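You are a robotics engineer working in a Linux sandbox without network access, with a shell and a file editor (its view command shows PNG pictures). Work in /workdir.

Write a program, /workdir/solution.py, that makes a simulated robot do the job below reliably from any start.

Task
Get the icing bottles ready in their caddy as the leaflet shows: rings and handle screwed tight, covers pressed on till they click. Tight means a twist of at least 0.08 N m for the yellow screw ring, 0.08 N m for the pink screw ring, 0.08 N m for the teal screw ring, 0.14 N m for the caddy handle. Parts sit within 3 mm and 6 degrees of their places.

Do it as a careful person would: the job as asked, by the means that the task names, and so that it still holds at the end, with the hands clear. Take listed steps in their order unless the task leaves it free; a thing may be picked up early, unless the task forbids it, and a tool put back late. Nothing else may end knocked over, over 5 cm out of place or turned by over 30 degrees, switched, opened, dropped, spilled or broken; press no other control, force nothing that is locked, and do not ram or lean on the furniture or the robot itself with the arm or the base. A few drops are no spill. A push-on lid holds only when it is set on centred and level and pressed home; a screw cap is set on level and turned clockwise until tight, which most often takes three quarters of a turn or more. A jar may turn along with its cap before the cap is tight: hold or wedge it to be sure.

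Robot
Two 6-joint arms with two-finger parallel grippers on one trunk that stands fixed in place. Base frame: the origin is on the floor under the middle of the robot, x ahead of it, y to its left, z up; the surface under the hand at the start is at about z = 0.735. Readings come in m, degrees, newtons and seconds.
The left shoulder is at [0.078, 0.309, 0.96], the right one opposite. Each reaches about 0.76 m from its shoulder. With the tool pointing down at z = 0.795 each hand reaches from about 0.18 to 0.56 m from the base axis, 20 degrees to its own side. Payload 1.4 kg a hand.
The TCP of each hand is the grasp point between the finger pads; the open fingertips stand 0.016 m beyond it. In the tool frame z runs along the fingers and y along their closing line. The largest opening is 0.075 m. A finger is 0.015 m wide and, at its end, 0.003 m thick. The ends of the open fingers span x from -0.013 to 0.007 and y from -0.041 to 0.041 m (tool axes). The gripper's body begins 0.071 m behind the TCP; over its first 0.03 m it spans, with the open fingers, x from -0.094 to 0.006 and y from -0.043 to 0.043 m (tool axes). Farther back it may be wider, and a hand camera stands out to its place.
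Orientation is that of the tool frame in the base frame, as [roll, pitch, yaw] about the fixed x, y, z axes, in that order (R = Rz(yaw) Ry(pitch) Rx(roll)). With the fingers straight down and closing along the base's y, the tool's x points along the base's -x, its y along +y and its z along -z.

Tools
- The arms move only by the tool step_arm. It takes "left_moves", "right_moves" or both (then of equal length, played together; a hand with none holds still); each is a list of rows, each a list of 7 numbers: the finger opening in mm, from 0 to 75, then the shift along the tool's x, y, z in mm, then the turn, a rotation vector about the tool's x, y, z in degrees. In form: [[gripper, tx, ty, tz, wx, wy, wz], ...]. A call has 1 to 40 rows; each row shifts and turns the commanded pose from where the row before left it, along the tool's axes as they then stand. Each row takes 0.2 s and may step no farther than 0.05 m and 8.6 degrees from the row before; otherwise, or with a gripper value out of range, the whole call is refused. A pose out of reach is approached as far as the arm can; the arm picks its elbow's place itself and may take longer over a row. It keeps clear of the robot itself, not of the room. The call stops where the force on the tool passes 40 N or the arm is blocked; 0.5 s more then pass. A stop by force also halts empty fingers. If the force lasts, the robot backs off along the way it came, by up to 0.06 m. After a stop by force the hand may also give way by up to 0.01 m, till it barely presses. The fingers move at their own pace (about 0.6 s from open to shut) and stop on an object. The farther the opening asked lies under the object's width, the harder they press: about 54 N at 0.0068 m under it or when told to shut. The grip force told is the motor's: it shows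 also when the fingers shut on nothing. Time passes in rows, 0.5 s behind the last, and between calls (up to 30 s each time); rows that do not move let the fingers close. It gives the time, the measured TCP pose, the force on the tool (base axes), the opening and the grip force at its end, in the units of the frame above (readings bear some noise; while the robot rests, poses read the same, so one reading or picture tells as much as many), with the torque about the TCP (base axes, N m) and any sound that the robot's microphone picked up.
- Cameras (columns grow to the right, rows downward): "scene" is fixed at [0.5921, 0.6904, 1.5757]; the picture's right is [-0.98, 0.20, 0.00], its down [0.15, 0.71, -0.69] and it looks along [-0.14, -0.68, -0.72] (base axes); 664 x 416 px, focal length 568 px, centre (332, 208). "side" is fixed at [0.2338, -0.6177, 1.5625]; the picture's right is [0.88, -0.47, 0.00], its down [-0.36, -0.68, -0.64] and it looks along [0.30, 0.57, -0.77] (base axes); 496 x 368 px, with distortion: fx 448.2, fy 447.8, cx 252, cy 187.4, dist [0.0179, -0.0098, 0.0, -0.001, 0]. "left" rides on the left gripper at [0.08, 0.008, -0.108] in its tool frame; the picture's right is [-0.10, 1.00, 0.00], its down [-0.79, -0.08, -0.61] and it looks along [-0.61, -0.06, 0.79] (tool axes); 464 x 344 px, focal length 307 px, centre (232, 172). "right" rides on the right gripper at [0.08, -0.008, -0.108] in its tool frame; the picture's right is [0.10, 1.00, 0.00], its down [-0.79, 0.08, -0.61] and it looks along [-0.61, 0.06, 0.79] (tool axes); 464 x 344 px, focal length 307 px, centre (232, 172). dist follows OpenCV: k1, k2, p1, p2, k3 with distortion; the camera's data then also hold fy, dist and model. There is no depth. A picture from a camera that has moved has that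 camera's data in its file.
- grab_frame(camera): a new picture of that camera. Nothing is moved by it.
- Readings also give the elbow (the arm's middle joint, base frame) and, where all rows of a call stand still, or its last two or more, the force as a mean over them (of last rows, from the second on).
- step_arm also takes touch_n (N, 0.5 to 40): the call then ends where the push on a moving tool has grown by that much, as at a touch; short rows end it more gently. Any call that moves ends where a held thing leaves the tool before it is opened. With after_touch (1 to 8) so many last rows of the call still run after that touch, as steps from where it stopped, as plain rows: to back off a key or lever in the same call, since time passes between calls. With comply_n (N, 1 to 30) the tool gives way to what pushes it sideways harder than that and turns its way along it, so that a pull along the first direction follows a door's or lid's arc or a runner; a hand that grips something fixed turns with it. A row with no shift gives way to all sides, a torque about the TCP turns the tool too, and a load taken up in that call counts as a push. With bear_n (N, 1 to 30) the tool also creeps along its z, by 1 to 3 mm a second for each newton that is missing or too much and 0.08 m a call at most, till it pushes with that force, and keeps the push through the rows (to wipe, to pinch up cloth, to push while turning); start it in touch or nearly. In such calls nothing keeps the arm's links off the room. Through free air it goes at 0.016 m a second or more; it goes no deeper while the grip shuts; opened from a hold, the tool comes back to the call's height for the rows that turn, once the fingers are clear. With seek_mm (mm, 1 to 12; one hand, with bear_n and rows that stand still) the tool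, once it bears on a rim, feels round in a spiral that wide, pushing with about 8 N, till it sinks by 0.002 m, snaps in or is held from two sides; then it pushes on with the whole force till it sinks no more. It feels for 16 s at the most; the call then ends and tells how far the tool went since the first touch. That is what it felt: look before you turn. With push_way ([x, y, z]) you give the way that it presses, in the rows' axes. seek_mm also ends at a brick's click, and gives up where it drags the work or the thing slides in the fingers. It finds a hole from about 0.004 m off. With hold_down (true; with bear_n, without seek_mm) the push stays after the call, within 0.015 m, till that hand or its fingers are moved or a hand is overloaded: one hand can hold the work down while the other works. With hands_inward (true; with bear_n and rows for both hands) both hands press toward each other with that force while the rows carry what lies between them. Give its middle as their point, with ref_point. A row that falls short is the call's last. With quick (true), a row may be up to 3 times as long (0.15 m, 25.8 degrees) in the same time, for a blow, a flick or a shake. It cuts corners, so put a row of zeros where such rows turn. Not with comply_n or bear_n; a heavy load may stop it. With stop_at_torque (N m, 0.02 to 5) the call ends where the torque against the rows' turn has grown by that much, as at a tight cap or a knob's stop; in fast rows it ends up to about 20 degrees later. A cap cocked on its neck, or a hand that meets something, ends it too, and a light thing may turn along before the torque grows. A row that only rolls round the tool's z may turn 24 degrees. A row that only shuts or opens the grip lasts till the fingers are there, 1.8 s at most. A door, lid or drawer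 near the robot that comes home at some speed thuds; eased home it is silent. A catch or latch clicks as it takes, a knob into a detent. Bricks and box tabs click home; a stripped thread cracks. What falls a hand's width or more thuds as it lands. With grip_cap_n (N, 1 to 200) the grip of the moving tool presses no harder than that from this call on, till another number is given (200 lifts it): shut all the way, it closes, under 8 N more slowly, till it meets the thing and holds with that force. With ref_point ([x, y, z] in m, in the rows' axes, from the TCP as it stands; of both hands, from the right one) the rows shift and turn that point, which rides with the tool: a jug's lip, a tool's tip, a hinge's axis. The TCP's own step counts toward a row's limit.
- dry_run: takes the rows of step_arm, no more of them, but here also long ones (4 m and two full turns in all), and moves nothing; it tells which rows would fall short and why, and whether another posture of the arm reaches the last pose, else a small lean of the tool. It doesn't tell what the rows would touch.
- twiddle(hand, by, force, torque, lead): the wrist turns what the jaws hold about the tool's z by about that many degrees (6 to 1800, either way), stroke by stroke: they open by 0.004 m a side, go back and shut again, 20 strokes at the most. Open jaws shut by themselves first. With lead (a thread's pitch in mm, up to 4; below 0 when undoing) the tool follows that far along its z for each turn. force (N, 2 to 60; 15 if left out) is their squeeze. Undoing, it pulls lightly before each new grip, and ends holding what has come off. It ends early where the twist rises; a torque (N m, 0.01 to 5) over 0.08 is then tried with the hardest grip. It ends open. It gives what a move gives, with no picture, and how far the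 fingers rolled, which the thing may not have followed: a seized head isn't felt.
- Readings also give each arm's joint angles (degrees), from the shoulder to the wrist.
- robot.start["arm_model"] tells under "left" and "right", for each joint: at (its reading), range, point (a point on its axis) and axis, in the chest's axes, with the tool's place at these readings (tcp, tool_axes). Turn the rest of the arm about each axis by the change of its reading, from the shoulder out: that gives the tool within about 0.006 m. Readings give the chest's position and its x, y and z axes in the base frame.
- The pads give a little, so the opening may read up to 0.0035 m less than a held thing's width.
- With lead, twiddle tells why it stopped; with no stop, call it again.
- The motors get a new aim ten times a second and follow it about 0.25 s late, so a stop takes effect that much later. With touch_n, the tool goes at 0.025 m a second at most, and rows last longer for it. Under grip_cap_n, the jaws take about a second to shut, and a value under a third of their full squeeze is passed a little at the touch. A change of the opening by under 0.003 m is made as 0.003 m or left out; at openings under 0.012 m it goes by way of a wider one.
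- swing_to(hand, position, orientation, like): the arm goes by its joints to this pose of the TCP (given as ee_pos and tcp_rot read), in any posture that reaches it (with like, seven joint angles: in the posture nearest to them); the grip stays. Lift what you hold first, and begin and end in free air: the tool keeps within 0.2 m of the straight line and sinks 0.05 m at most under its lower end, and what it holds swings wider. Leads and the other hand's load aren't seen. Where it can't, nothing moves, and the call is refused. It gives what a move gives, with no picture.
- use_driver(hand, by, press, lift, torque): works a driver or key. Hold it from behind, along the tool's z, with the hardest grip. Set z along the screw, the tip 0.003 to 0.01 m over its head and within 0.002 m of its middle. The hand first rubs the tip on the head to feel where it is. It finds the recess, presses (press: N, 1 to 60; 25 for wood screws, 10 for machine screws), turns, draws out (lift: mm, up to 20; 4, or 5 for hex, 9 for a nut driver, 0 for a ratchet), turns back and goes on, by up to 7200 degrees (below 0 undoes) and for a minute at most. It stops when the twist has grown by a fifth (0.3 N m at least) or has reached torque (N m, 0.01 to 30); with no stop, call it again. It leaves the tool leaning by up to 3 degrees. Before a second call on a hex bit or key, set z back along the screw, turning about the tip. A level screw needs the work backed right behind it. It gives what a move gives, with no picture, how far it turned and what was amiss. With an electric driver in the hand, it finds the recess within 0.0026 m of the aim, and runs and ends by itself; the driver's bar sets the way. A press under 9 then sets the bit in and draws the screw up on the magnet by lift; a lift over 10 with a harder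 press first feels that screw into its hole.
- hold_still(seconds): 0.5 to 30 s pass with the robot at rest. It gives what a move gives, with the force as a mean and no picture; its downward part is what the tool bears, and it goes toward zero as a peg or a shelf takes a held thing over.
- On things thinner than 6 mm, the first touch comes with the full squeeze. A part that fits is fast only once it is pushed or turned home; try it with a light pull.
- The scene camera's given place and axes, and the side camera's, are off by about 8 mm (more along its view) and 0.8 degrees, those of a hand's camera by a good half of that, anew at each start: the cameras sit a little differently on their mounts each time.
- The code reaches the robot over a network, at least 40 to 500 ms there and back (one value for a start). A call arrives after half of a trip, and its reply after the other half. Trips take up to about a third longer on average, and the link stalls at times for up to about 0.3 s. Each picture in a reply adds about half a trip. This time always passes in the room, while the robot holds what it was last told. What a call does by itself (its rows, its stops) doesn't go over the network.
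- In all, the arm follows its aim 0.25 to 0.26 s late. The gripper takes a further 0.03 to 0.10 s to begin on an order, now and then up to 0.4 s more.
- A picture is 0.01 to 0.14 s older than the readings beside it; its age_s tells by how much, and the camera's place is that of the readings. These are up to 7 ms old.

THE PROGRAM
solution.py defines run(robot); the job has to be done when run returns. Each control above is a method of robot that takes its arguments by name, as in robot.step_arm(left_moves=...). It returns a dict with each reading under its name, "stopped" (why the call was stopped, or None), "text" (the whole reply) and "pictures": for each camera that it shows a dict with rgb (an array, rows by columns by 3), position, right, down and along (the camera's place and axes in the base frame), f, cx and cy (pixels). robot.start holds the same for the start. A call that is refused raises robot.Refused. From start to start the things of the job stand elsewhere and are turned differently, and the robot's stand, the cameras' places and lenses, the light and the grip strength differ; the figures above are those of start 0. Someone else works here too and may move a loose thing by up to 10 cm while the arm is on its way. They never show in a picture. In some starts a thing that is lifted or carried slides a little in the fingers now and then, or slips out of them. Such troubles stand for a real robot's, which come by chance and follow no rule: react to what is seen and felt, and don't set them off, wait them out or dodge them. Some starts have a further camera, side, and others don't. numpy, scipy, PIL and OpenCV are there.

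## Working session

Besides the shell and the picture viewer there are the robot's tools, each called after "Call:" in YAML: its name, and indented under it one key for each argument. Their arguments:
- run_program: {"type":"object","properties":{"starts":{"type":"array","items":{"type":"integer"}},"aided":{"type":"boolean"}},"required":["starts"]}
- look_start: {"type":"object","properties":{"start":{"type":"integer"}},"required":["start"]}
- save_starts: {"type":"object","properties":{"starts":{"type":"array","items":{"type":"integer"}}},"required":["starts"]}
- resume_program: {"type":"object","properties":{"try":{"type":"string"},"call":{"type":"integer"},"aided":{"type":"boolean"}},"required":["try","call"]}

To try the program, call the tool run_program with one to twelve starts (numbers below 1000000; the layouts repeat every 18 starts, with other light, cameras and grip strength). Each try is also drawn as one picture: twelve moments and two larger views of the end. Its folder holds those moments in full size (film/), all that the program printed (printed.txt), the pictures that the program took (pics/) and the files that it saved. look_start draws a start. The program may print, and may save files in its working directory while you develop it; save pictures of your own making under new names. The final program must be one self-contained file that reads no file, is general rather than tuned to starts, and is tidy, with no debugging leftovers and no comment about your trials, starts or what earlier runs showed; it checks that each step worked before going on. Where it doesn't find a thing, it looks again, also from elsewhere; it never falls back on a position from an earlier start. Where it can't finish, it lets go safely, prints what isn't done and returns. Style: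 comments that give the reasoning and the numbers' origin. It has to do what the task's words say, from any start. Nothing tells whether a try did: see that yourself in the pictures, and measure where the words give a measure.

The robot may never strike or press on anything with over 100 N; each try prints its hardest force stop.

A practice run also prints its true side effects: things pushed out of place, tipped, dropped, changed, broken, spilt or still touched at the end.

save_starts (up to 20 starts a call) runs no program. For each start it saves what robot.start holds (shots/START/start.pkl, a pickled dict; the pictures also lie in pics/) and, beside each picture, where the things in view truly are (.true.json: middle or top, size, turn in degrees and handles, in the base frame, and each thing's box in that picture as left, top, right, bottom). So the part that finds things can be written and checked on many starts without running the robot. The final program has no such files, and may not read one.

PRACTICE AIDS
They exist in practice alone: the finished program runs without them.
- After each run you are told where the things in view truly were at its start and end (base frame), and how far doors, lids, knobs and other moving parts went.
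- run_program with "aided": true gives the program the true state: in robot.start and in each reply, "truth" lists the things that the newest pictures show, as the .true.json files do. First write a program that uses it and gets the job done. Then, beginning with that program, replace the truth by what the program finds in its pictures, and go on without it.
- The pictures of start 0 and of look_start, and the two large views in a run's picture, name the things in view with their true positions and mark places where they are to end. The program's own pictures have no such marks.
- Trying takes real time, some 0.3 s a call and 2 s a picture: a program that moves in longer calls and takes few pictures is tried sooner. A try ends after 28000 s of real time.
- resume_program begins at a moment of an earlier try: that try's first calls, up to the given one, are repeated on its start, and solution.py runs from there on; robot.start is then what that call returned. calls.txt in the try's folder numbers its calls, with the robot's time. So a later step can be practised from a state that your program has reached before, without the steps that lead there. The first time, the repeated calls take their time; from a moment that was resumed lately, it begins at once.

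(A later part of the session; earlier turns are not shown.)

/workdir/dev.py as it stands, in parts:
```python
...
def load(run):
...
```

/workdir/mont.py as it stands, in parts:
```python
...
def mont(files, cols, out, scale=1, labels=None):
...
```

```bash
cd /workdir; for s in 588 589 590 591 592 593; do echo "=== $s"; sed -n '/DISPLACED/,/Traceback/p' runs/034_start$s/say.txt | grep -v "watch\|^  over\|lead" | sed -E "s/array\(//g; s/, \('[0-9.]+', [01], [^)]*\)\), \('[0-9.]+', [01], [^)]*\)\)\]/]/; s/fix [^|]*\|//; s/ +/ /g; s/\[None, None\]//; s/ foot -?[0-9]+//" | cut -c1-140 | head -44; done
```

```text
=== 588
 DISPLACED [ 4.6 -11.8 130.5] y-40 t106
TROUBLE the nozzle is not where it was  [18.5 -3.7 8.9] y-40 t106
 find nozzle [('0.56', 1, [589.0, -46.9, 742.8])), ('0.27', 1, [417.8, 239.3, 742.9]))] [18.5 -3.7 8.9] y-40 t106
pick nozzle right lean 26 cost 14.1 rest 1
 fit@219 noz 0.48(128) err [-1.4 -0.9 -0.2] y-40 t106
 fit@221 noz 0.47(128) err [-2.8 -1.8 -0.2] y-40 t106
 fit@223 noz 0.48(133) err [-3.0 -1.6 -0.3] y-40 t106
 at [-1.1 -0.5 -6.8] [-3.6 -2.0 0.9]
 at [0.5 0.3 0.2] [-5.4 -1.7 0.7]
 fit@231 noz 0.50(75) err [-1.2 0.7 0.5] y-40 t108
 in hand [-0.6 0.0 2.3 -0.0 0.1 -0.1] width 17.8 0.47
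 fit@236 noz 0.51(75) err [ 0.1 -2.2 0.3] y20 t108
 in hand [-0.8 -0.0 2.6 0.0 0.5 -0.0] width 17.8 0.47
 put down [-0.3 0.6 -0.1] [-3.0 -2.1 0.0] [ 0.4 -0.6 1.3]
 fit@240 noz 0.49(125) err [-1.3 -1.4 -0.2] y20 t106
pick nozzle right lean 42 cost 8.3 rest None
 fit@244 noz 0.22(100) err [-1.4 -0.9 -0.2] y20 t106
 fit@246 noz 0.22(110) err [-1.0 -1.4 -0.2] y20 t106
 fit@248 noz 0.36(121) err [-1.0 -1.7 -0.2] y20 t106
 at [ 0.8 -1.7 -10.9] [-0.4 -0.6 4.6]
 at [-11.0 -2.8 -12.2] [-2.1 -0.4 7.1]
 at [ -6.0 -2.2 -11.0] [-3.1 0.6 5.3]
TROUBLE the fingers did not get round the nozzle  [-10.0 1.3 -0.2] y120 t106
pick nozzle right lean 42 cost 10.3 rest None
 fit@271 noz 0.11(100) err [-10.2 0.1 -0.2] y120 t106
TROUBLE the nozzle is not where it was  [-10.2 0.1 -0.2] y120 t106
 find nozzle [('0.49', 1, [459.3, -97.4, 742.9])), ('0.27', 1, [305.0, 74.7, 772.8]))] [-10.2 0.1 -0.2] y120 t106
pick nozzle right lean 42 cost 8.9 rest None
 fit@287 noz 0.25(101) err [-0.6 -0.6 -0.2] y120 t106
 fit@289 noz 0.32(111) err [-0.9 -1.2 -0.1] y120 t106
 fit@291 noz 0.32(121) err [-1.1 -0.8 -0.2] y120 t106
 at [-5.1 -1.2 -9.9] [-1.6 -0.2 5.1]
 at [-5.0 -1.7 -9.9] [-2.3 -1.3 6.4]
 at [ -5.1 -2.1 -11.1] [-2.3 -0.9 5.2]
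TROUBLE the fingers did not get round the nozzle  [-1.1 -0.8 -0.2] y120 t106
pick nozzle right lean 42 cost 10.8 rest None
 fit@301 noz 0.24(100) err [-1.2 -0.4 -0.1] y120 t106
 fit@303 noz 0.18(111) err [-1.4 -0.5 -0.1] y120 t106
 fit@305 noz 0.38(121) err [-1.2 -0.9 -0.1] y120 t106
 at [-4.6 -1.3 -9.3] [-1.2 -1.2 5.7]
 at [-4.3 -1.8 -9.8] [-1.5 -0.1 5.4]
 at [ -4.8 -1.9 -10.3] [-2.0 -1.3 6.2]
TROUBLE the fingers did not get round the nozzle  [-1.2 -0.9 -0.1] y120 t106
pick nozzle right lean 2 cost 11.2 rest 1
=== 589
 DISPLACED [-34.2 -17.3 136.6] y106 t106
TROUBLE the nozzle is not where it was  [-40.3 -30.1 8.9] y106 t106
 find nozzle [('0.24', 1, [357.1, -6.4, 742.9])), ('0.21', 1, [ 502.5, -293.7, 742.8]))] [-40.3 -30.1 8.9] y106 t106
 find nozzle [('0.24', 1, [357.2, -6.3, 742.9])), ('0.24', 1, [ 507.1, -296.6, 742.8]))] [-40.3 -30.1 8.9] y106 t106
 find nozzle [('0.30', 1, [ 386.1, -620.3, 742.8])), ('0.28', 1, [409.7, 334.0, 742.8]))] [-40.3 -30.1 8.9] y106 t106
TROUBLE the nozzle is not where it was  [-40.3 -30.1 8.9] y106 t106
 find nozzle [('0.25', 1, [ 504.7, -299.0, 742.8])), ('0.21', 1, [355.7, -5.3, 742.9]))] [-40.3 -30.1 8.9] y106 t106
 find nozzle [('0.52', 0, [360.1, -10.4, 751.8])), ('0.30', 1, [ 444.8, -490.4, 742.9]))] [-40.3 -30.1 8.9] y106 t106
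 find nozzle [('0.30', 1, [ 385.8, -619.1, 742.9])), ('0.23', 1, [ 505.9, -297.4, 742.9]))] [-40.3 -30.1 8.9] y106 t106
TROUBLE the nozzle is not where it was  [-40.3 -30.1 8.9] y106 t106
 find nozzle [('0.26', 1, [ 503.7, -298.8, 742.8])), ('0.18', 1, [467.4, 378.7, 742.8]))] [-40.3 -30.1 8.9] y106 t106
 find nozzle [('0.32', 1, [ 443.9, -489.5, 742.9])), ('0.22', 1, [657.6, 221.5, 742.8]))] [-40.3 -30.1 8.9] y106 t106
 find nozzle [('0.30', 1, [ 506.4, -297.4, 742.8])), ('0.28', 1, [ 386.3, -620.2, 742.9]))] [-40.3 -30.1 8.9] y106 t106
TROUBLE the nozzle is not where it was  [-40.3 -30.1 8.9] y106 t106
 find nozzle [('0.24', 1, [ 505.5, -296.6, 742.8])), ('0.23', 1, [354.6, -4.0, 742.8]))] [-40.3 -30.1 8.9] y106 t106
 find nozzle [('0.37', 1, [ 385.6, -615.2, 742.8])), ('0.32', 1, [ 443.8, -488.4, 742.9]))] [-40.3 -30.1 8.9] y106 t106
 find nozzle [('0.31', 1, [ 506.7, -298.0, 742.8])), ('0.29', 1, [407.3, 332.9, 742.8]))] [-40.3 -30.1 8.9] y106 t106
TROUBLE the nozzle is not where it was  [-40.3 -30.1 8.9] y106 t106
 find nozzle [('0.27', 1, [ 504.1, -297.6, 742.8])), ('0.05', 1, [245.6, -22.5, 742.8]))] [-40.3 -30.1 8.9] y106 t106
 find nozzle [('0.31', 1, [ 444.8, -488.9, 742.9])), ('0.23', 1, [ 504.3, -296.5, 742.8]))] [-40.3 -30.1 8.9] y106 t106
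 find nozzle [('0.29', 1, [ 506.1, -298.0, 742.8])), ('0.27', 1, [410.5, 332.8, 742.8]))] [-40.3 -30.1 8.9] y106 t106
TROUBLE the nozzle is not where it was  [-40.3 -30.1 8.9] y106 t106
Traceback (most recent call last):
=== 590
 DISPLACED [-1.7 0.5 7.1] y85 t69
TROUBLE the nozzle is not where it was  [-61.1 89.1 -0.1] y93 t0
 find nozzle [('0.49', 0, [702.7, 155.9, 751.9])), ('0.48', 1, [684.5, 176.7, 742.9]))] [-47.1 80.1 8.9] y112 t106
pick nozzle left lean 42 cost 18.3 rest 1
 fit@206 noz 0.39(177) err [-2.6 2.0 -0.1] y112 t106
 fit@208 noz 0.44(175) err [-4.5 1.7 -0.2] y112 t106
 fit@210 noz 0.40(167) err [-3.9 1.6 -0.2] y112 t106
 at [1.6 0.2 2.0] [-3.3 2.7 0.5]
 grip width 20.3 of 18.1 force 14.2
 fit@217 noz 0.43(163) err [-3.2 -3.8 -1.0] y103 t106
 in hand [-3.5 0.1 1.5 0.0 0.3 0.1] width 20.3 0.42
 fit@222 noz 0.37(159) err [-4.4 2.9 1.1] y33 t108
 in hand [-3.9 0.2 2.1 0.0 0.3 0.1] width 20.2 0.36
 put down [-0.3 -0.2 -0.1] [ 0.3 -1.0 0.8] [-0.2 0.6 0.9]
 fit@226 noz 0.34(156) err [-2.8 3.1 -0.1] y34 t106
pick nozzle right lean 42 cost 8.2 rest None
 fit@231 noz 0.28(102) err [-0.0 0.4 -0.1] y34 t106
 fit@233 noz 0.18(111) err [ 0.2 0.4 -0.1] y34 t106
 fit@235 noz 0.25(122) err [ 0.2 0.5 -0.2] y34 t106
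 at [-4.8 -1.0 -5.8] [-0.9 -0.3 5.5]
 at [-4.7 -1.0 -5.6] [-1.0 0.6 4.2]
 at [-4.9 -1.1 -5.5] [ 0.6 -0.9 5.5]
TROUBLE the fingers did not get round the nozzle  [ 0.2 0.5 -0.2] y34 t106
pick nozzle right lean 42 cost 10.2 rest None
 fit@244 noz 0.18(101) err [-0.6 -0.1 -0.2] y34 t106
 fit@246 noz 0.17(112) err [-0.6 0.1 -0.2] y34 t106
 fit@248 noz 0.19(122) err [-0.2 0.8 -0.2] y34 t106
 at [ 5.5 2.3 -8.7] [0.1 0.3 4.5]
 at [ 4.9 2.0 -9.7] [-1.5 0.5 6.1]
 at [-7.0 -3.0 -9.7] [-1.1 -0.5 7.6]
TROUBLE the fingers did not get round the nozzle  [-2.2 -0.2 -0.2] y33 t107
pick nozzle right lean 2 cost 11.1 rest 1
 fit@274 noz 0.28(95) err [-0.6 1.1 -0.2] y33 t106
 fit@276 noz 0.27(103) err [-0.8 1.3 -0.1] y33 t106
 fit@278 noz 0.36(114) err [-0.3 0.8 -0.1] y34 t106
 at [ 1.6 -0.1 0.1] [-0.6 -0.7 1.6]
 grip width 20.8 of 18.0 force 14.9
TROUBLE the nozzle is not where it was  [-0.3 1.8 -0.1] y36 t106
 find nozzle [('0.36', 1, [338.8, -67.5, 742.9])), ('0.16', 1, [492.8, 99.3, 772.8]))] [-0.3 1.8 -0.1] y35 t106
 find nozzle [('0.29', 1, [ 504.2, -296.6, 742.8])), ('0.26', 1, [336.7, -66.8, 742.9]))] [-0.3 1.8 -0.1] y35 t106
 find nozzle [('0.32', 0, [ 498.8, -303.1, 751.9])), ('0.26', 1, [336.7, -66.8, 742.9]))] [-0.3 1.8 -0.1] y35 t106
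TROUBLE the nozzle is not where it was  [-0.3 1.8 -0.1] y35 t106
 find nozzle [('0.38', 1, [338.5, -66.8, 742.9])), ('0.15', 1, [497.9, 91.7, 772.9]))] [-0.3 1.8 -0.1] y35 t106
 find nozzle [('0.44', 1, [338.3, -66.7, 742.8])), ('0.21', 1, [ 679.9, -149.4, 742.8]))] [-0.3 1.8 -0.1] y35 t106
=== 591
 DISPLACED [ 8.1 -7.8 130.3] y-13 t106
TROUBLE the nozzle is not where it was  [14.9 9.9 8.9] y-13 t106
 find nozzle [('0.49', 1, [359.8, 122.0, 743.0])), ('0.28', 1, [446.7, -13.5, 772.8]))] [14.9 9.9 8.9] y-13 t106
pick nozzle right lean 26 cost 12.0 rest 1
 fit@205 noz 0.44(137) err [-1.1 -2.4 -0.0] y-13 t106
 fit@207 noz 0.46(136) err [-1.7 -3.2 -0.0] y-13 t106
 fit@209 noz 0.47(141) err [-1.9 -3.7 0.0] y-13 t106
 at [ 0.4 -0.2 1.5] [-0.4 -1.7 2.1]
 fit@215 noz 0.46(78) err [-2.0 -0.5 -2.5] y-14 t106
 in hand [-1.4 0.1 2.0 0.0 2.3 0.2] width 17.9 0.43
 fit@219 noz 0.37(80) err [ 0.7 -2.7 1.0] y-17 t111
 in hand [-0.6 -0.1 3.1 -0.1 0.4 -0.2] width 17.9 0.35
 put down [0.4 0.3 0.1] [-2.1 0.5 0.6] [-0.3 -0.9 4.9]
 fit@223 noz 0.49(131) err [ 0.6 -1.7 -0.1] y-20 t106
pick nozzle right lean 42 cost 8.2 rest None
 fit@227 noz 0.21(104) err [ 1.7 -0.9 -0.1] y-20 t106
 fit@229 noz 0.22(114) err [ 1.6 -1.5 -0.1] y-20 t106
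 fit@231 noz 0.29(127) err [ 1.1 -1.5 -0.1] y-20 t106
 at [-4.4 3.5 -5.8] [-1.5 -0.3 6.7]
 at [-4.6 3.7 -6.0] [-0.2 -1.3 9.7]
 at [-4.7 3.8 -6.1] [-0.5 0.3 9.4]
TROUBLE the fingers did not get round the nozzle  [ 1.1 -1.5 -0.1] y-20 t106
pick nozzle right lean 42 cost 10.8 rest None
 fit@240 noz 0.27(104) err [ 1.8 -0.7 -0.1] y-20 t106
 fit@242 noz 0.20(114) err [ 1.7 -1.6 -0.1] y-20 t106
 fit@244 noz 0.29(126) err [ 1.5 -1.5 -0.1] y-20 t106
 at [-5.1 5.2 -6.5] [-0.1 -0.5 8.7]
 at [-5.5 5.6 -6.4] [ 0.2 -1.8 10.3]
 at [-4.1 4.2 -6.7] [-2.5 0.0 11.9]
TROUBLE the fingers did not get round the nozzle  [ 0.5 -0.5 -0.1] y-22 t106
pick nozzle right lean 2 cost 11.3 rest 1
 fit@254 noz 0.22(170) err [ 0.9 -1.5 -0.1] y-22 t106
 fit@256 noz 0.28(184) err [ 1.0 -1.9 -0.2] y-22 t106
 fit@258 noz 0.29(203) err [ 0.7 -2.4 -0.3] y-22 t106
 at [-1.3 -0.6 -1.7] [-1.2 -0.1 2.4]
 fit@263 noz 0.41(184) err [-1.1 -3.8 -3.5] y-25 t106
 in hand [-3.8 0.3 3.7 0.2 -3.5 0.9] width 17.9 0.40
 fit@268 noz 0.41(184) err [-0.4 3.9 -4.4] y-159 t110
 in hand [-3.9 0.3 3.9 0.2 -3.3 0.8] width 17.9 0.40
 put down [-0.2 0.5 0.2] [-2.3 -1.0 -3.4] [-1.3 -0.1 2.1]
 fit@272 noz 0.23(171) err [ 0.2 0.4 -0.2] y-160 t106
pick nozzle right lean 42 cost 8.2 rest None
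 fit@276 noz 0.23(105) err [-0.2 0.3 -0.2] y-160 t106
 fit@278 noz 0.20(116) err [-0.1 0.3 -0.1] y-160 t106
=== 592
 DISPLACED [ -4.3 11.3 130.6] y-100 t106
TROUBLE the nozzle is not where it was  [10.9 19.0 8.9] y-100 t106
 find nozzle [('0.58', 1, [ 466.8, -138.1, 742.8])), ('0.44', 1, [ 558.7, -404.1, 742.9]))] [10.9 19.0 8.9] y-100 t106
pick nozzle right lean 14 cost 11.7 rest 1
 fit@206 noz 0.39(118) err [ 0.3 0.8 -0.2] y-100 t106
 fit@208 noz 0.46(124) err [ 0.3 0.2 -0.2] y-100 t106
 fit@210 noz 0.44(131) err [ 0.3 0.8 -0.2] y-100 t106
 at [-1.1 0.7 -0.4] [-1.6 -0.7 0.9]
 grip width 20.3 of 18.0 force 14.2
 fit@215 noz 0.44(106) err [ 0.5 0.9 -0.6] y-102 t105
 in hand [ 1.1 0.2 -1.0 -0.0 0.3 0.4] width 20.3 0.42
 fit@218 noz 0.52(108) err [ 3.6 -1.5 0.2] y-14 t106
 in hand [ 1.0 0.2 -0.8 0.0 0.7 0.3] width 20.3 0.49
 put down [-0.0 0.3 -0.1] [-2.4 -0.6 0.6] [-1.0 0.5 5.7]
 fit@222 noz 0.46(120) err [ 3.2 -1.0 -0.1] y-14 t106
pick nozzle right lean 42 cost 8.2 rest None
 fit@226 noz 0.31(99) err [ 3.9 -1.7 -0.1] y-14 t106
 fit@228 noz 0.38(108) err [ 3.5 -2.9 -0.1] y-14 t106
 fit@230 noz 0.28(120) err [ 4.1 -3.1 -0.1] y-14 t106
 at [-2.0 1.5 -2.4] [-1.0 0.6 5.1]
 fit@236 noz 0.53(89) err [ 2.5 -4.2 0.3] y-16 t107
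 in hand [-1.7 -0.0 2.1 0.0 2.9 -0.0] width 17.5 0.50
 fit@246 noz 0.54(37)/0.67(30)/0.55(88) cad 0.55(172)/0.65(132)/0.00(0) bot 0.37(122)/0.46(109)/0.25(139) err [ 0.7 -0.4 0.3] y153 t8
 in hand [-2.1 -0.0 2.8 -0.1 2.6 0.1] width 17.5 0.55
 fit@251 noz 0.69(30)/0.51(38)/0.56(88) cad 0.66(132)/0.55(175)/0.00(0) bot 0.48(109)/0.40(122)/0.23(143) err [ 0.7 -0.6 -0.0] y153 t8
 in hand [-2.1 -0.0 2.8 -0.1 2.7 0.1] width 17.5 0.55
 dropped [ 0.3 -0.1 -1.5 -0.0 0.8 0.4] [-0.3 -0.4 -0.5] [ 0.6 -0.8 -0.9] y153 t9
 slid [-1.1 0.4 1.2 -0.0 -0.4 0.1] [ 1.3 -0.1 0.2] [ 0.2 0.1 -1.3] y152 t2
 entered [-0.3 0.2 -0.5 -0.0 -0.4 0.1] [-0.1 -0.2 0.1] [ 0.0 0.5 -1.0] y152 t1
 fit@263 noz 0.48(38)/0.59(30)/0.58(59) cad 0.56(168)/0.60(133)/0.00(0) bot 0.41(99)/0.43(89)/0.26(130) err [-0.6 -0.2 -0.8] y152 t1
 in hand [-2.2 -0.1 2.8 -0.1 2.8 0.3] width 17.5 0.53
 seen [-0.2 0.0 0.8 -0.1 -0.0 -0.2]
 fit@267 noz 0.59(49)/0.32(122) cad 0.60(134)/0.00(0) bot 0.48(90)/0.18(13) err [ 0.3 0.4 -0.8] y152 t0
 final [-0.4 -0.0 0.2 -0.1 0.8 -0.0] 0.39 [ 0.4 0.5 -1.0] y152 t0
=== 593
 DISPLACED [ -3.0 -11.4 134.2] y-160 t106
TROUBLE the nozzle is not where it was  [ 6.8 -22.0 8.9] y-160 t106
 find nozzle [('0.27', 1, [ 456.9, -505.4, 742.9])), ('0.22', 1, [507.9, -59.9, 772.9]))] [ 6.8 -22.0 8.9] y-160 t106
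 find nozzle [('0.27', 1, [ 453.1, -505.6, 742.9])), ('0.17', 1, [ 507.4, -311.4, 742.8]))] [ 6.8 -22.0 8.9] y-160 t106
 find nozzle [('0.26', 1, [ 452.2, -507.8, 743.0])), ('0.25', 1, [468.4, -9.2, 772.9]))] [ 6.8 -22.0 8.9] y-160 t106
TROUBLE the nozzle is not where it was  [ 6.8 -22.0 8.9] y-160 t106
 find nozzle [('0.29', 1, [ 454.7, -506.4, 742.9])), ('0.21', 1, [514.1, -61.0, 772.9]))] [ 6.8 -22.0 8.9] y-160 t106
 find nozzle [('0.27', 1, [ 455.0, -507.0, 742.9])), ('0.20', 1, [511.1, -58.7, 772.9]))] [ 6.8 -22.0 8.9] y-160 t106
 find nozzle [('0.45', 0, [ 383.3, -285.3, 751.9])), ('0.31', 0, [486.8, -96.0, 781.8]))] [ 6.8 -22.0 8.9] y-160 t106
TROUBLE the nozzle is not where it was  [ 6.8 -22.0 8.9] y-160 t106
 find nozzle [('0.25', 1, [ 446.0, -508.5, 742.9])), ('0.22', 1, [511.3, -58.3, 772.9]))] [ 6.8 -22.0 8.9] y-160 t106
 find nozzle [('0.27', 1, [ 446.1, -508.8, 742.9])), ('0.21', 0, [513.0, -70.8, 781.9]))] [ 6.8 -22.0 8.9] y-160 t106
 find nozzle [('0.28', 1, [ 451.8, -507.5, 743.0])), ('0.24', 1, [468.5, -9.3, 772.9]))] [ 6.8 -22.0 8.9] y-160 t106
TROUBLE the nozzle is not where it was  [ 6.8 -22.0 8.9] y-160 t106
 find nozzle [('0.28', 1, [ 448.2, -508.9, 742.9])), ('0.23', 1, [511.4, -59.1, 772.9]))] [ 6.8 -22.0 8.9] y-160 t106
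 find nozzle [('0.27', 1, [ 445.7, -508.4, 742.9])), ('0.18', 1, [502.2, -75.9, 772.8]))] [ 6.8 -22.0 8.9] y-160 t106
 find nozzle [('0.30', 1, [ 445.5, -507.5, 742.9])), ('0.29', 1, [473.8, -92.9, 772.8]))] [ 6.8 -22.0 8.9] y-160 t106
TROUBLE the nozzle is not where it was  [ 6.8 -22.0 8.9] y-160 t106
Traceback (most recent call last):
```

```bash
cd /workdir && sed -n 1,75p src/c_arm.py; grep -n "def line_up" -A 50 src/c_arm.py; python3 - <<'E'
from r2 import *
ims=[np.array(Image.open(f'runs/034_start{s}/fits/{n:04d}_0.jpg')) for s,n in [(591,227),(591,231),(591,240),(588,248),(590,235),(592,230)]]
mont(ims,3,'tmp/m.png',0.5)
for s,a,b in [(591,231,238),(592,230,234)]:
  for x in load(f'034_start{s}'):
    if x[0]=='step_arm' and a<=x[2]['n']<=b: r=x[2]; print(s,r['n'],r['right_ee_pos'],r['right_tcp_rot'],r['right_joint angles'],r['right_contact_force'],r['right_wrist_torque'],r['stopped'])
E
```

```text
# ---------------------------------------------------------------- the hand

FULL_OPENING = 75 * MM
# The point between the pads (mm, tool axes) that is put on a part's axis: well inside the pads for a bottle, and
# 7 to 9 mm above the lowest corner of the fingers for things that are taken close over the table. Toward the end of
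# the arm's reach less and less of the fingertips has to do.
DEEP, SHALLOW, TIP, EDGE, BRINK = (-4, 0, 2), (0.5, 0, 9), (2, 0, 13), (3, 0, 15), (4.2, 0, 18.6)
PADS = np.multiply(SHALLOW, MM)
# A finger's outline as (x, thickness, z) in the tool's axes, mm, measured in the hand cameras' pictures.
FINGER_EDGE = [(-56.2, 2.7, -40), (-39.4, 1.55, -22), (-18, 0.1, 1.9), (-4.85, 0, 15.9), (6, 0, 16), (6, 2.8, 16),
               (6.1, 7.55, -11), (6.3, 23.25, -49)]
FINGER_TIP = [(x, t, z) for xs, thick, z in (((-5, 6), 2.8, 16), ((-29.5, 6), 7.6, -11)) for x in xs for t in (0, thick)]
FINGER_ROOT = ([(x, t, -10) for x in (-29, 6.3) for t in (-0.3, 7.9)] + [(6.3, 23.5, -49), (-66, 2, -49)]
               + [(x, t, -72) for x in (-94, 6.3) for t in (-0.3, 23.5)])
PALM = Piece([(x, y, z) for x in (-94, 7) for y in (-48, 48) for z in (-61, -100)], None)


def hand_shape(opening):
    """The hand as pictures show it, in the tool's frame."""
    shape = [PALM]
    for s in (1, -1):
        edge, tip, root = ((np.array(points) + (0, opening / MM / 2, 0)) * (1, s, 1)
                           for points in (FINGER_EDGE[::s], FINGER_TIP, FINGER_ROOT))
        shape += [Piece(edge, "dark", line=True), Piece(tip, "dark"), Piece(root, None)]
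    return shape


def camera_mount(side):
    """The hand camera's pose in the tool's frame, as the task gives it."""
    along = unit([-0.6093, 0.0595 * side, 0.7907])
    right = unit(np.cross(along, UP))
    T = shift(0.08, -0.008 * side, -0.108)
    T[:3, :3] = np.column_stack([right, np.cross(along, right), along])
    return T


# For keeping clear of things the hand is a set of balls (x, y, z, radius). A finger is filled row by row:
# (z, x of its back edge, thickness). The palm, wrist and camera are drawn a few mm larger than they are.
FINGER_BALLS = MM * np.array([
    (x, thick / 2, z, thick / 2)
    for z, back, thick in ((14.6, -5, 2.8), (9, -11.5, 4), (2, -18, 5.2), (-5, -24, 6.4), (-12, -30, 8), (-22, -39, 12),
                           (-35, -51, 17.5), (-49, -68, 23))
    for x in np.linspace(6 - thick / 2, back + thick / 2, math.ceil((6 - back - thick) / max(8.2, 1.2 * thick)) + 1)])
BODY_BALLS = MM * np.array(
    [(x, y, -81, 23) for x in (-74, -44, -14) for y in (-28, 0, 28)]
    + [(x, y, z, 12) for x in (-84, -4) for y in (-38, 38) for z in (-71, -90)]
    + [(-44, 0, z, 36) for z in (-120, -155, -190)]
    + [(x, 0, -120, 14) for x in (10, 35, 60)] + [(87, y, -117, 14) for y in (-7, 7)])


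def finger_balls(opening):
    return np.vstack([(FINGER_BALLS + (0, opening / 2, 0, 0)) * (1, s, 1, 1) for s in (1, -1)])


def carried(T, balls):
    """Where a pose takes a set of balls."""
    points = apply(T, balls[:, :3])
    return np.concatenate([points, np.broadcast_to(balls[:, 3:], points.shape[:-1] + (1,))], -1)


def arm_balls(chain, q):
    """Balls that cover the arm from the elbow to the palm."""
    frames = chain.links(q)
    forearm = np.array([(x, 0, 0.06, 0.045) for x in (0.02, 0.08, 0.135, 0.19, 0.245)])
    wrist = np.array([(0, 0, -0.04, 0.04), (0, 0, -0.074, 0.04)])
    return np.concatenate([carried(frames[2], forearm), carried(frames[3], wrist), carried(frames[6], BODY_BALLS)], -2)


# ---------------------------------------------------------------- moving one arm

# Friction lets each joint rest anywhere within a band about its command, and a moving joint trails at the band's edge.
# The band's middle and half width, from commands set against readings: a constant part, and a part per N m of load.
BAND_MIDDLE = np.radians([(0, -0.16, -0.12, -0.05, 0, 0), (0, -0.014, 0, 0.16, 0, 0)])
BAND = np.radians([(0.45, 0.51, 1.12, 1.13, 1.05, 0.84), (0, 0.128, 0, 0.29, 0, 0)])
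# N m per radian of lag, from the forces read at known lags.
281:    def line_up(self, goal, point, tolerance):
282-        """Set the wrist so that lowering the shoulder alone will take a point on the tool to its goal.
283-
284-        The big joints move in jumps worth some millimetres. The wrist's land within 0.1 degree after a short run-up.
285-        """
286-        way = np.zeros(6)
287-        for _ in range(6):
288-            change = self.plan_drop(goal, point) * (np.arange(6) >= PITCH)
289-            lever = norm(self.chain.jacobian(self.q, apply(self.T, point))[:2].T)
290-            change *= np.abs(change) * np.maximum(lever, 0.04) > tolerance
291-            if not change.any():
292-                return True
293-            way = np.where(way == 0, np.sign(change), way)
294-            back = np.where(change == 0, 0, way * np.minimum(way * change - DEG, 0))
295-            run_up = [back / 2, back, back] * bool(back.any())
296-            ease = [back + (change - back) * k for k in (0.04, 0.4, 0.75, 0.92, 1)]
297-            if not self.drive(self.q + np.array(run_up + ease), learn=True):
298-                break
299-        return False
300-
301-    def drop(self, goal, point, **options):
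302-        """Lower the shoulder alone until the point is level with its goal."""
303-        change = self.plan_drop(goal, point) * (np.arange(6) == SHOULDER)
304-        return self.drive(paced(self.chain, self.q + np.array([0 * change, change]), 0.1), **options)
305-
306-    def settle(self):
307-        """Wait until the arm has stopped swinging."""
308-        for _ in range(4):
309-            before = self.T
310-            self.take_in(self.robot.hold_still(seconds=0.5), self.tool.local, (self.read, self.play))
311-            if norm((self.T - before)[:3, 3]) < 0.5 * MM:
312-                break
313-
314-    def set_fingers(self, opening, **options):
315-        self.opening = opening
316-        self.finish(self.send([self.command] * 3, **options), (self.read, self.play))
317-
318-    def snap(self):
319-        """A new picture from this hand's camera."""
320-        data = self.robot.grab_frame(camera=self.hand)["pictures"][self.hand]
321-        return Picture(data, Rider(self.camera, self.tool), [self.tool], self.gain)
322-
323-
591 232 [0.325, -0.3698, 0.76] [175.6, -41.1, 64.2] [-45.1, 40.1, 0.0, 131.5, 19.4, 49.9, 68.4] [-0.2, -1.2, 0.5] [-0.01, -0.02, 0.03] None
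591 233 [0.324, -0.3696, 0.7586] [176.1, -41.2, 63.8] [-45.2, 40.4, 0.0, 131.4, 19.5, 50.0, 68.4] [-1.5, -0.3, 6.7] [-0.54, 0.49, 0.15] None
591 234 [0.3242, -0.37, 0.7587] [176.6, -41.3, 63.4] [-45.3, 40.6, 0.0, 131.0, 20.1, 50.0, 68.4] [-0.2, -1.3, 9.7] [-0.85, 0.7, 0.14] None
591 235 [0.3243, -0.3703, 0.7588] [177.3, -41.5, 62.9] [-45.3, 40.9, 0.0, 130.5, 20.8, 49.9, 68.4] [-0.5, 0.3, 9.4] [-0.95, 0.71, 0.13] None
591 236 [0.3224, -0.3667, 0.7909] [178.2, -41.8, 62.4] [-45.0, 33.8, 0.0, 131.5, 27.5, 49.9, 68.6] [-0.6, -0.8, -1.4] [-0.02, -0.02, -0.02] None
591 237 [0.3243, -0.3669, 0.8697] [177.8, -41.8, 62.7] [-44.8, 18.7, 0.0, 128.6, 45.2, 49.7, 68.8] [0.0, -0.6, -0.4] [0.01, -0.04, -0.01] None
591 238 [0.3219, -0.3664, 0.8699] [178.0, -41.9, 62.4] [-45.2, 18.4, 0.0, 129.0, 45.4, 49.7, 68.5] [0.6, 0.8, 0.2] [-0.04, -0.01, -0.03] None
592 231 [0.331, -0.2721, 0.7558] [-177.1, -40.9, 78.1] [-24.3, 41.7, 0.0, 129.6, 22.9, 51.1, 71.5] [0.3, 0.5, 0.6] [0.03, 0.03, 0.02] None
592 232 [0.3316, -0.2708, 0.7573] [-177.2, -41.5, 78.0] [-24.2, 41.7, 0.0, 129.6, 22.9, 50.5, 71.6] [0.2, 0.3, 0.5] [-0.03, 0.04, 0.02] None
592 233 [0.3295, -0.2698, 0.7555] [-176.3, -41.7, 77.4] [-24.3, 42.3, 0.0, 129.6, 23.0, 50.4, 71.5] [-1.0, 0.6, 5.1] [-0.61, 0.0, -0.04] None
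592 234 [0.332, -0.2703, 0.7557] [-177.5, -41.9, 78.3] [-24.3, 42.3, 0.0, 129.4, 22.5, 50.1, 71.3] [-2.3, -0.3, 5.7] [-0.65, -0.05, -0.06] None
```

View /workdir/tmp/m.png

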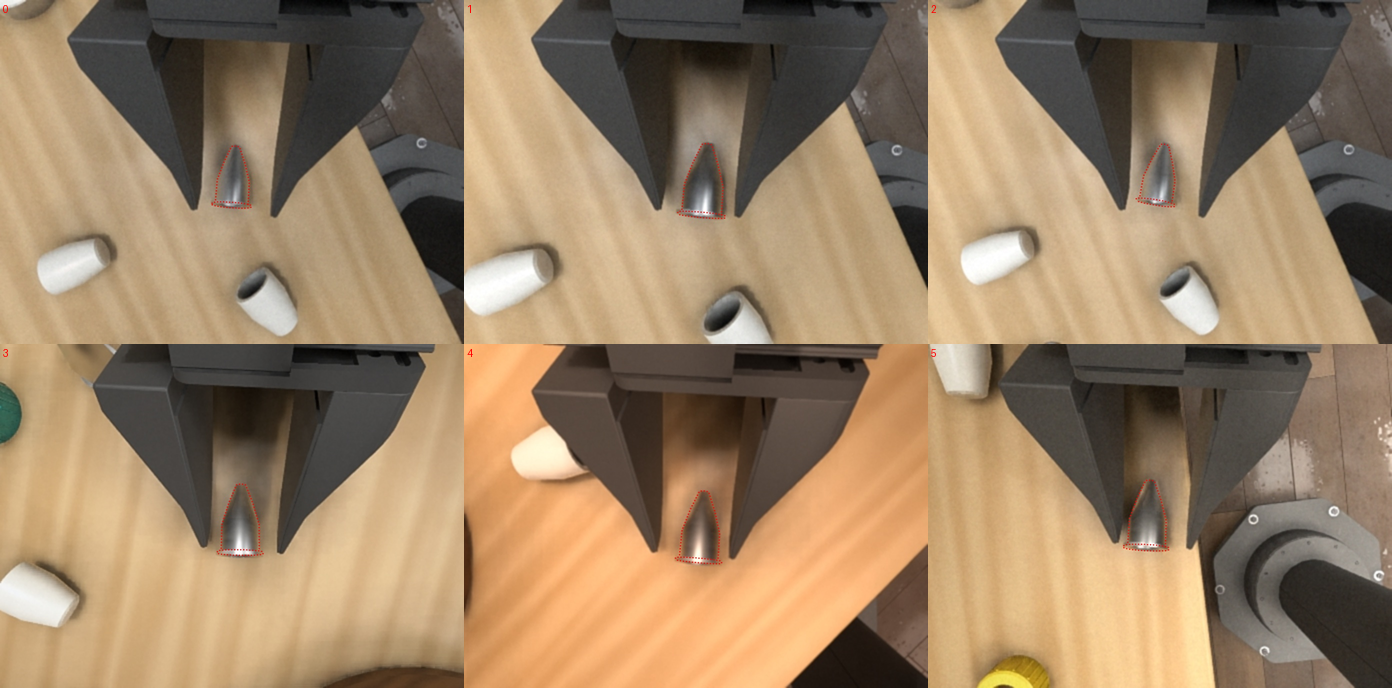

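```bash
cd /workdir && ls && wc -l src/*.py && grep -n "BODY_BALLS\|FINGER_BALLS\|PALM" -r src | head -30
```

```text
__pycache__
a1.py
a2.py
a3.py
a4.py
a5.py
a6.py
a7.py
a8.py
ck.py
crop.py
data
dev.py
ed.py
fake.py
final.py
h1.py
h2.py
h3.py
h4.py
h5.py
h6.py
k1.py
k2.py
k3.py
k4.py
k5.py
mk.sh
mont.py
n1.py
n2.py
n3.py
n4.py
old
p0.py
p1.py
p2.py
p3.py
p4.py
p5.py
p6.py
p7.py
p8.py
p9.py
pics
plot.py
q1.py
q2.py
q3.py
q4.py
q5.py
q6.py
q7.py
r1.py
r2.py
r3.py
r4.py
r5.py
r6.py
r7.py
r8.py
replay.py
runs
s1.py
s2.py
s3.py
s4.py
say.txt
sh.py
shots
solution.py
src
start0
t1.py
tmp
truths.py
u1.py
u10.py
u11.py
u12.py
u13.py
u2.py
u3.py
u4.py
u5.py
u6.py
u7.py
u8.py
u9.py
v1.py
v2.py
v3.py
v4.py
v5.py
v6.py
v7.py
v8.py
v9.py
w1.py
w2.py
w3.py
w4.py
w5.py
w6.py
w7.py
w8.py
w9.py
x1.py
x10.py
x11.py
x12.py
x13.py
x14.py
x15.py
x16.py
x2.py
x3.py
x4.py
x5.py
x6.py
x7.py
x8.py
x9.py
y1.py
y2.py
y3.py
y4.py
y5.py
y6.py
z1.py
z2.py
z3.py
z4.py
zoom.py
   176 src/a_geo.py
   390 src/b_vis.py
   323 src/c_arm.py
   214 src/d_room.py
   140 src/e_parts.py
    40 src/exp10.py
    29 src/exp11.py
    33 src/exp12.py
    52 src/exp13.py
    25 src/exp14.py
     7 src/exp15.py
    85 src/exp3.py
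    18 src/exp4.py
    10 src/exp5.py
    38 src/exp6.py
    59 src/exp7.py
    69 src/exp8.py
    19 src/exp9.py
   110 src/f_find.py
   231 src/g_survey.py
    11 src/go.py
   345 src/h_plan.py
   539 src/i_work.py
   132 src/j_job.py
    65 src/spy.py
  3160 total
src/h_plan.py:44:    low = low[gap_between(carried(low, BODY_BALLS), bottle.balls) > 3 * MM]
src/h_plan.py:63:                 if gap_between(carried(pose, BODY_BALLS), part.balls) > 3 * MM
src/c_arm.py:15:PALM = Piece([(x, y, z) for x in (-94, 7) for y in (-48, 48) for z in (-61, -100)], None)
src/c_arm.py:20:    shape = [PALM]
src/c_arm.py:39:FINGER_BALLS = MM * np.array([
src/c_arm.py:44:BODY_BALLS = MM * np.array(
src/c_arm.py:52:    return np.vstack([(FINGER_BALLS + (0, opening / 2, 0, 0)) * (1, s, 1, 1) for s in (1, -1)])
src/c_arm.py:66:    return np.concatenate([carried(frames[2], forearm), carried(frames[3], wrist), carried(frames[6], BODY_BALLS)], -2)
```

```bash
cd /workdir && diff -r old/src_032 src | head -200
```

```text
diff -r old/src_032/e_parts.py src/e_parts.py
11c11
< def shape_of(kind, colour):
---
> def shape_of(kind, colour, rest):
23,24c23,27
<         return [Piece(lathe([(10.85, 0), (10.85, 0.8)], 24), "any"),
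<                 Piece(lathe([(9.1, 0.3), (9, 14), (5.95, 24.5), (2.4, 33.7)], 24), "any")]
---
>         # Standing, the steel mirrors the table but for its rim. Lying, it mirrors the grey ceiling all along.
>         look = "grey" if rest else "any"
>         return [Piece(lathe([(10.85, 0), (10.85, 0.8)], 24), look),
>                 Piece(lathe([(9.1, 0.3), (9, 14), (5.95, 24.5), (2.4, 33.7)], 24), look),
>                 Piece(lathe([(8.3, 0)], 20), "dark", -UP)]
44a48
> # They follow from the shapes: a fallen nozzle, for one, lies on the flank of its cone with its rim in the air.
49c53
<     "nozzle": [(STANDING, 0), (lying(10.7, 98.5), 360)],
---
>     "nozzle": [(STANDING, 0), (lying(12.55, 106.2), 360)],
57c61
< def marks_of(kind, colour):
---
> def marks_of(kind, colour, rest):
64c68,69
<         "nozzle": [("grey", lathe([(10, 0.8)], 10)), ("spot", [(0, 0, 33.5)])],
---
>         "nozzle": ([("grey", lathe([(7.5, 6), (7.5, 14), (4.5, 23), (1.5, 30)], 6))] if rest
>                    else [("grey", lathe([(10, 0.8)], 10)), ("spot", [(0, 0, 33.5)])]),
80a86
>     It is made to look as it does from afar in the rest seen_in.
83,85c89,91
<     def __init__(self, kind, colour=None):
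<         super().__init__(np.eye(4), None, shape_of(kind, colour))
<         self.kind, self.colour, self.marks = kind, colour, marks_of(kind, colour)
---
>     def __init__(self, kind, colour=None, seen_in=0):
>         super().__init__(np.eye(4), None, shape_of(kind, colour, seen_in))
>         self.kind, self.colour, self.marks = kind, colour, marks_of(kind, colour, seen_in)
Only in src: exp14.py
Only in src: exp15.py
diff -r old/src_032/f_find.py src/f_find.py
78c78
<     found, probe = [], Part(kind, colour)
---
>     found = []
80a81
>         probe = Part(kind, colour, rest)
89c90
<                 part = Part(kind, colour).lay(spot, rest)
---
>                 part = Part(kind, colour, rest).lay(spot, rest)
diff -r old/src_032/h_plan.py src/h_plan.py
13,14c13,15
< # The rests in which a part may be put down on its way, to be taken anew.
< WAY_RESTS = {"bottle": (0, 1), "nozzle": (0,), "ring": (0, 2), "cover": (0, 1), "handle": (0,), "brush": (1,)}
---
> # The rests in which a part may be put down on its way, to be taken anew. One that has fallen over far out can often be
> # taken only in a grip that won't stand it up, so it has to be laid down nearer first.
> WAY_RESTS = {"bottle": (0, 1), "nozzle": (0, 1), "ring": (0, 2), "cover": (0, 1), "handle": (0,), "brush": (1,)}
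diff -r old/src_032/i_work.py src/i_work.py
188c188
<                  for score, find in found if gap_to_posts(np.r_[find.middle[:2], TABLE_Z, 0][None], known) > 0]
---
>                  for score, find in found if gap_to_posts(np.r_[find.middle[:2], TABLE_Z, 0][None], known) > 3 * MM]
```

```bash
cd /workdir && sed -n 1,110p src/c_arm.py
```

```text
# ---------------------------------------------------------------- the hand

FULL_OPENING = 75 * MM
# The point between the pads (mm, tool axes) that is put on a part's axis: well inside the pads for a bottle, and
# 7 to 9 mm above the lowest corner of the fingers for things that are taken close over the table. Toward the end of
# the arm's reach less and less of the fingertips has to do.
DEEP, SHALLOW, TIP, EDGE, BRINK = (-4, 0, 2), (0.5, 0, 9), (2, 0, 13), (3, 0, 15), (4.2, 0, 18.6)
PADS = np.multiply(SHALLOW, MM)
# A finger's outline as (x, thickness, z) in the tool's axes, mm, measured in the hand cameras' pictures.
FINGER_EDGE = [(-56.2, 2.7, -40), (-39.4, 1.55, -22), (-18, 0.1, 1.9), (-4.85, 0, 15.9), (6, 0, 16), (6, 2.8, 16),
               (6.1, 7.55, -11), (6.3, 23.25, -49)]
FINGER_TIP = [(x, t, z) for xs, thick, z in (((-5, 6), 2.8, 16), ((-29.5, 6), 7.6, -11)) for x in xs for t in (0, thick)]
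FINGER_ROOT = ([(x, t, -10) for x in (-29, 6.3) for t in (-0.3, 7.9)] + [(6.3, 23.5, -49), (-66, 2, -49)]
               + [(x, t, -72) for x in (-94, 6.3) for t in (-0.3, 23.5)])
PALM = Piece([(x, y, z) for x in (-94, 7) for y in (-48, 48) for z in (-61, -100)], None)


def hand_shape(opening):
    """The hand as pictures show it, in the tool's frame."""
    shape = [PALM]
    for s in (1, -1):
        edge, tip, root = ((np.array(points) + (0, opening / MM / 2, 0)) * (1, s, 1)
                           for points in (FINGER_EDGE[::s], FINGER_TIP, FINGER_ROOT))
        shape += [Piece(edge, "dark", line=True), Piece(tip, "dark"), Piece(root, None)]
    return shape


def camera_mount(side):
    """The hand camera's pose in the tool's frame, as the task gives it."""
    along = unit([-0.6093, 0.0595 * side, 0.7907])
    right = unit(np.cross(along, UP))
    T = shift(0.08, -0.008 * side, -0.108)
    T[:3, :3] = np.column_stack([right, np.cross(along, right), along])
    return T


# For keeping clear of things the hand is a set of balls (x, y, z, radius). A finger is filled row by row:
# (z, x of its back edge, thickness). The palm, wrist and camera are drawn a few mm larger than they are.
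FINGER_BALLS = MM * np.array([
    (x, thick / 2, z, thick / 2)
    for z, back, thick in ((14.6, -5, 2.8), (9, -11.5, 4), (2, -18, 5.2), (-5, -24, 6.4), (-12, -30, 8), (-22, -39, 12),
                           (-35, -51, 17.5), (-49, -68, 23))
    for x in np.linspace(6 - thick / 2, back + thick / 2, math.ceil((6 - back - thick) / max(8.2, 1.2 * thick)) + 1)])
BODY_BALLS = MM * np.array(
    [(x, y, -81, 23) for x in (-74, -44, -14) for y in (-28, 0, 28)]
    + [(x, y, z, 12) for x in (-84, -4) for y in (-38, 38) for z in (-71, -90)]
    + [(-44, 0, z, 36) for z in (-120, -155, -190)]
    + [(x, 0, -120, 14) for x in (10, 35, 60)] + [(87, y, -117, 14) for y in (-7, 7)])


def finger_balls(opening):
    return np.vstack([(FINGER_BALLS + (0, opening / 2, 0, 0)) * (1, s, 1, 1) for s in (1, -1)])


def carried(T, balls):
    """Where a pose takes a set of balls."""
    points = apply(T, balls[:, :3])
    return np.concatenate([points, np.broadcast_to(balls[:, 3:], points.shape[:-1] + (1,))], -1)


def arm_balls(chain, q):
    """Balls that cover the arm from the elbow to the palm."""
    frames = chain.links(q)
    forearm = np.array([(x, 0, 0.06, 0.045) for x in (0.02, 0.08, 0.135, 0.19, 0.245)])
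    wrist = np.array([(0, 0, -0.04, 0.04), (0, 0, -0.074, 0.04)])
    return np.concatenate([carried(frames[2], forearm), carried(frames[3], wrist), carried(frames[6], BODY_BALLS)], -2)


# ---------------------------------------------------------------- moving one arm

# Friction lets each joint rest anywhere within a band about its command, and a moving joint trails at the band's edge.
# The band's middle and half width, from commands set against readings: a constant part, and a part per N m of load.
BAND_MIDDLE = np.radians([(0, -0.16, -0.12, -0.05, 0, 0), (0, -0.014, 0, 0.16, 0, 0)])
BAND = np.radians([(0.45, 0.51, 1.12, 1.13, 1.05, 0.84), (0, 0.128, 0, 0.29, 0, 0)])
# N m per radian of lag, from the forces read at known lags.
STIFFNESS = np.array([80.0, 80, 80, 10, 10, 10])
# Behind the motor, whose angle is read, each link has some play and sags under its weight (rad per N m).
PLAY = np.radians([0.185, 0.08, 0.015, 0.04, 0.135, 0.08])
SAG = np.radians([0, 0.066, 0.083, 0.344, 0.14, 0])
# Each link's frame, weight (N) and centre, estimated for an arm of this size; only their product with SAG matters.
LINK_WEIGHTS = ((1, 13.7, (0, 0, 0.13)), (2, 9.8, (0.12, 0, 0.05)), (3, 4.4, (0, 0, -0.05)), (4, 3.9, (0, 0, -0.01)),
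                (5, 5.9, (-0.005, 0, -0.08)))
# A little under the 0.05 m and 8.6 degrees that a row may have.
ROW_SHIFT, ROW_TURN = 45 * MM, 8.2 * DEG


def weight_torques(chain, q):
    """The torque that the links' weight puts on each joint."""
    frames, twists = chain.links(q), chain.twists(q)
    torque = np.zeros(6)
    for k, weight, centre in LINK_WEIGHTS:
        torque[:k + 1] += (twists.T @ np.r_[-UP, np.cross(apply(frames[k], centre), -UP)])[:k + 1] * weight
    return torque


def stretch(chain, q):
    """How far the wrist is from the arm's upright axis, in units of 0.33 m."""
    return norm((chain.links(q)[3] - chain.base)[..., :2, 3]) / 0.33


def paced(chain, path, speed=1.0):
    """One posture a row along a path, starting gently and ending slowly so that no joint coasts past its aim."""
    frames = chain.links(path)
    steps = step_of(inv(frames[6][:-1]) @ frames[6][1:])
    joint_steps = np.abs(np.diff(path, axis=0)) / (10 * DEG)
    # A stretched arm has more inertia and swings on after a stop, so its big joints go slower.
    big = np.maximum(norm(np.diff(frames[3][:, :3, 3], axis=0)) / ROW_SHIFT, joint_steps[:, :PITCH].max(1) / 1.5)
    rows = np.max([norm(steps[:, :3]) / ROW_SHIFT, norm(steps[:, 3:]) / ROW_TURN, joint_steps.max(1),
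                   big * stretch(chain, path[1:]) ** 2 * min(1, 1.5 * speed)], 0)
    run = np.r_[0, np.cumsum(rows + 1e-9)]
```

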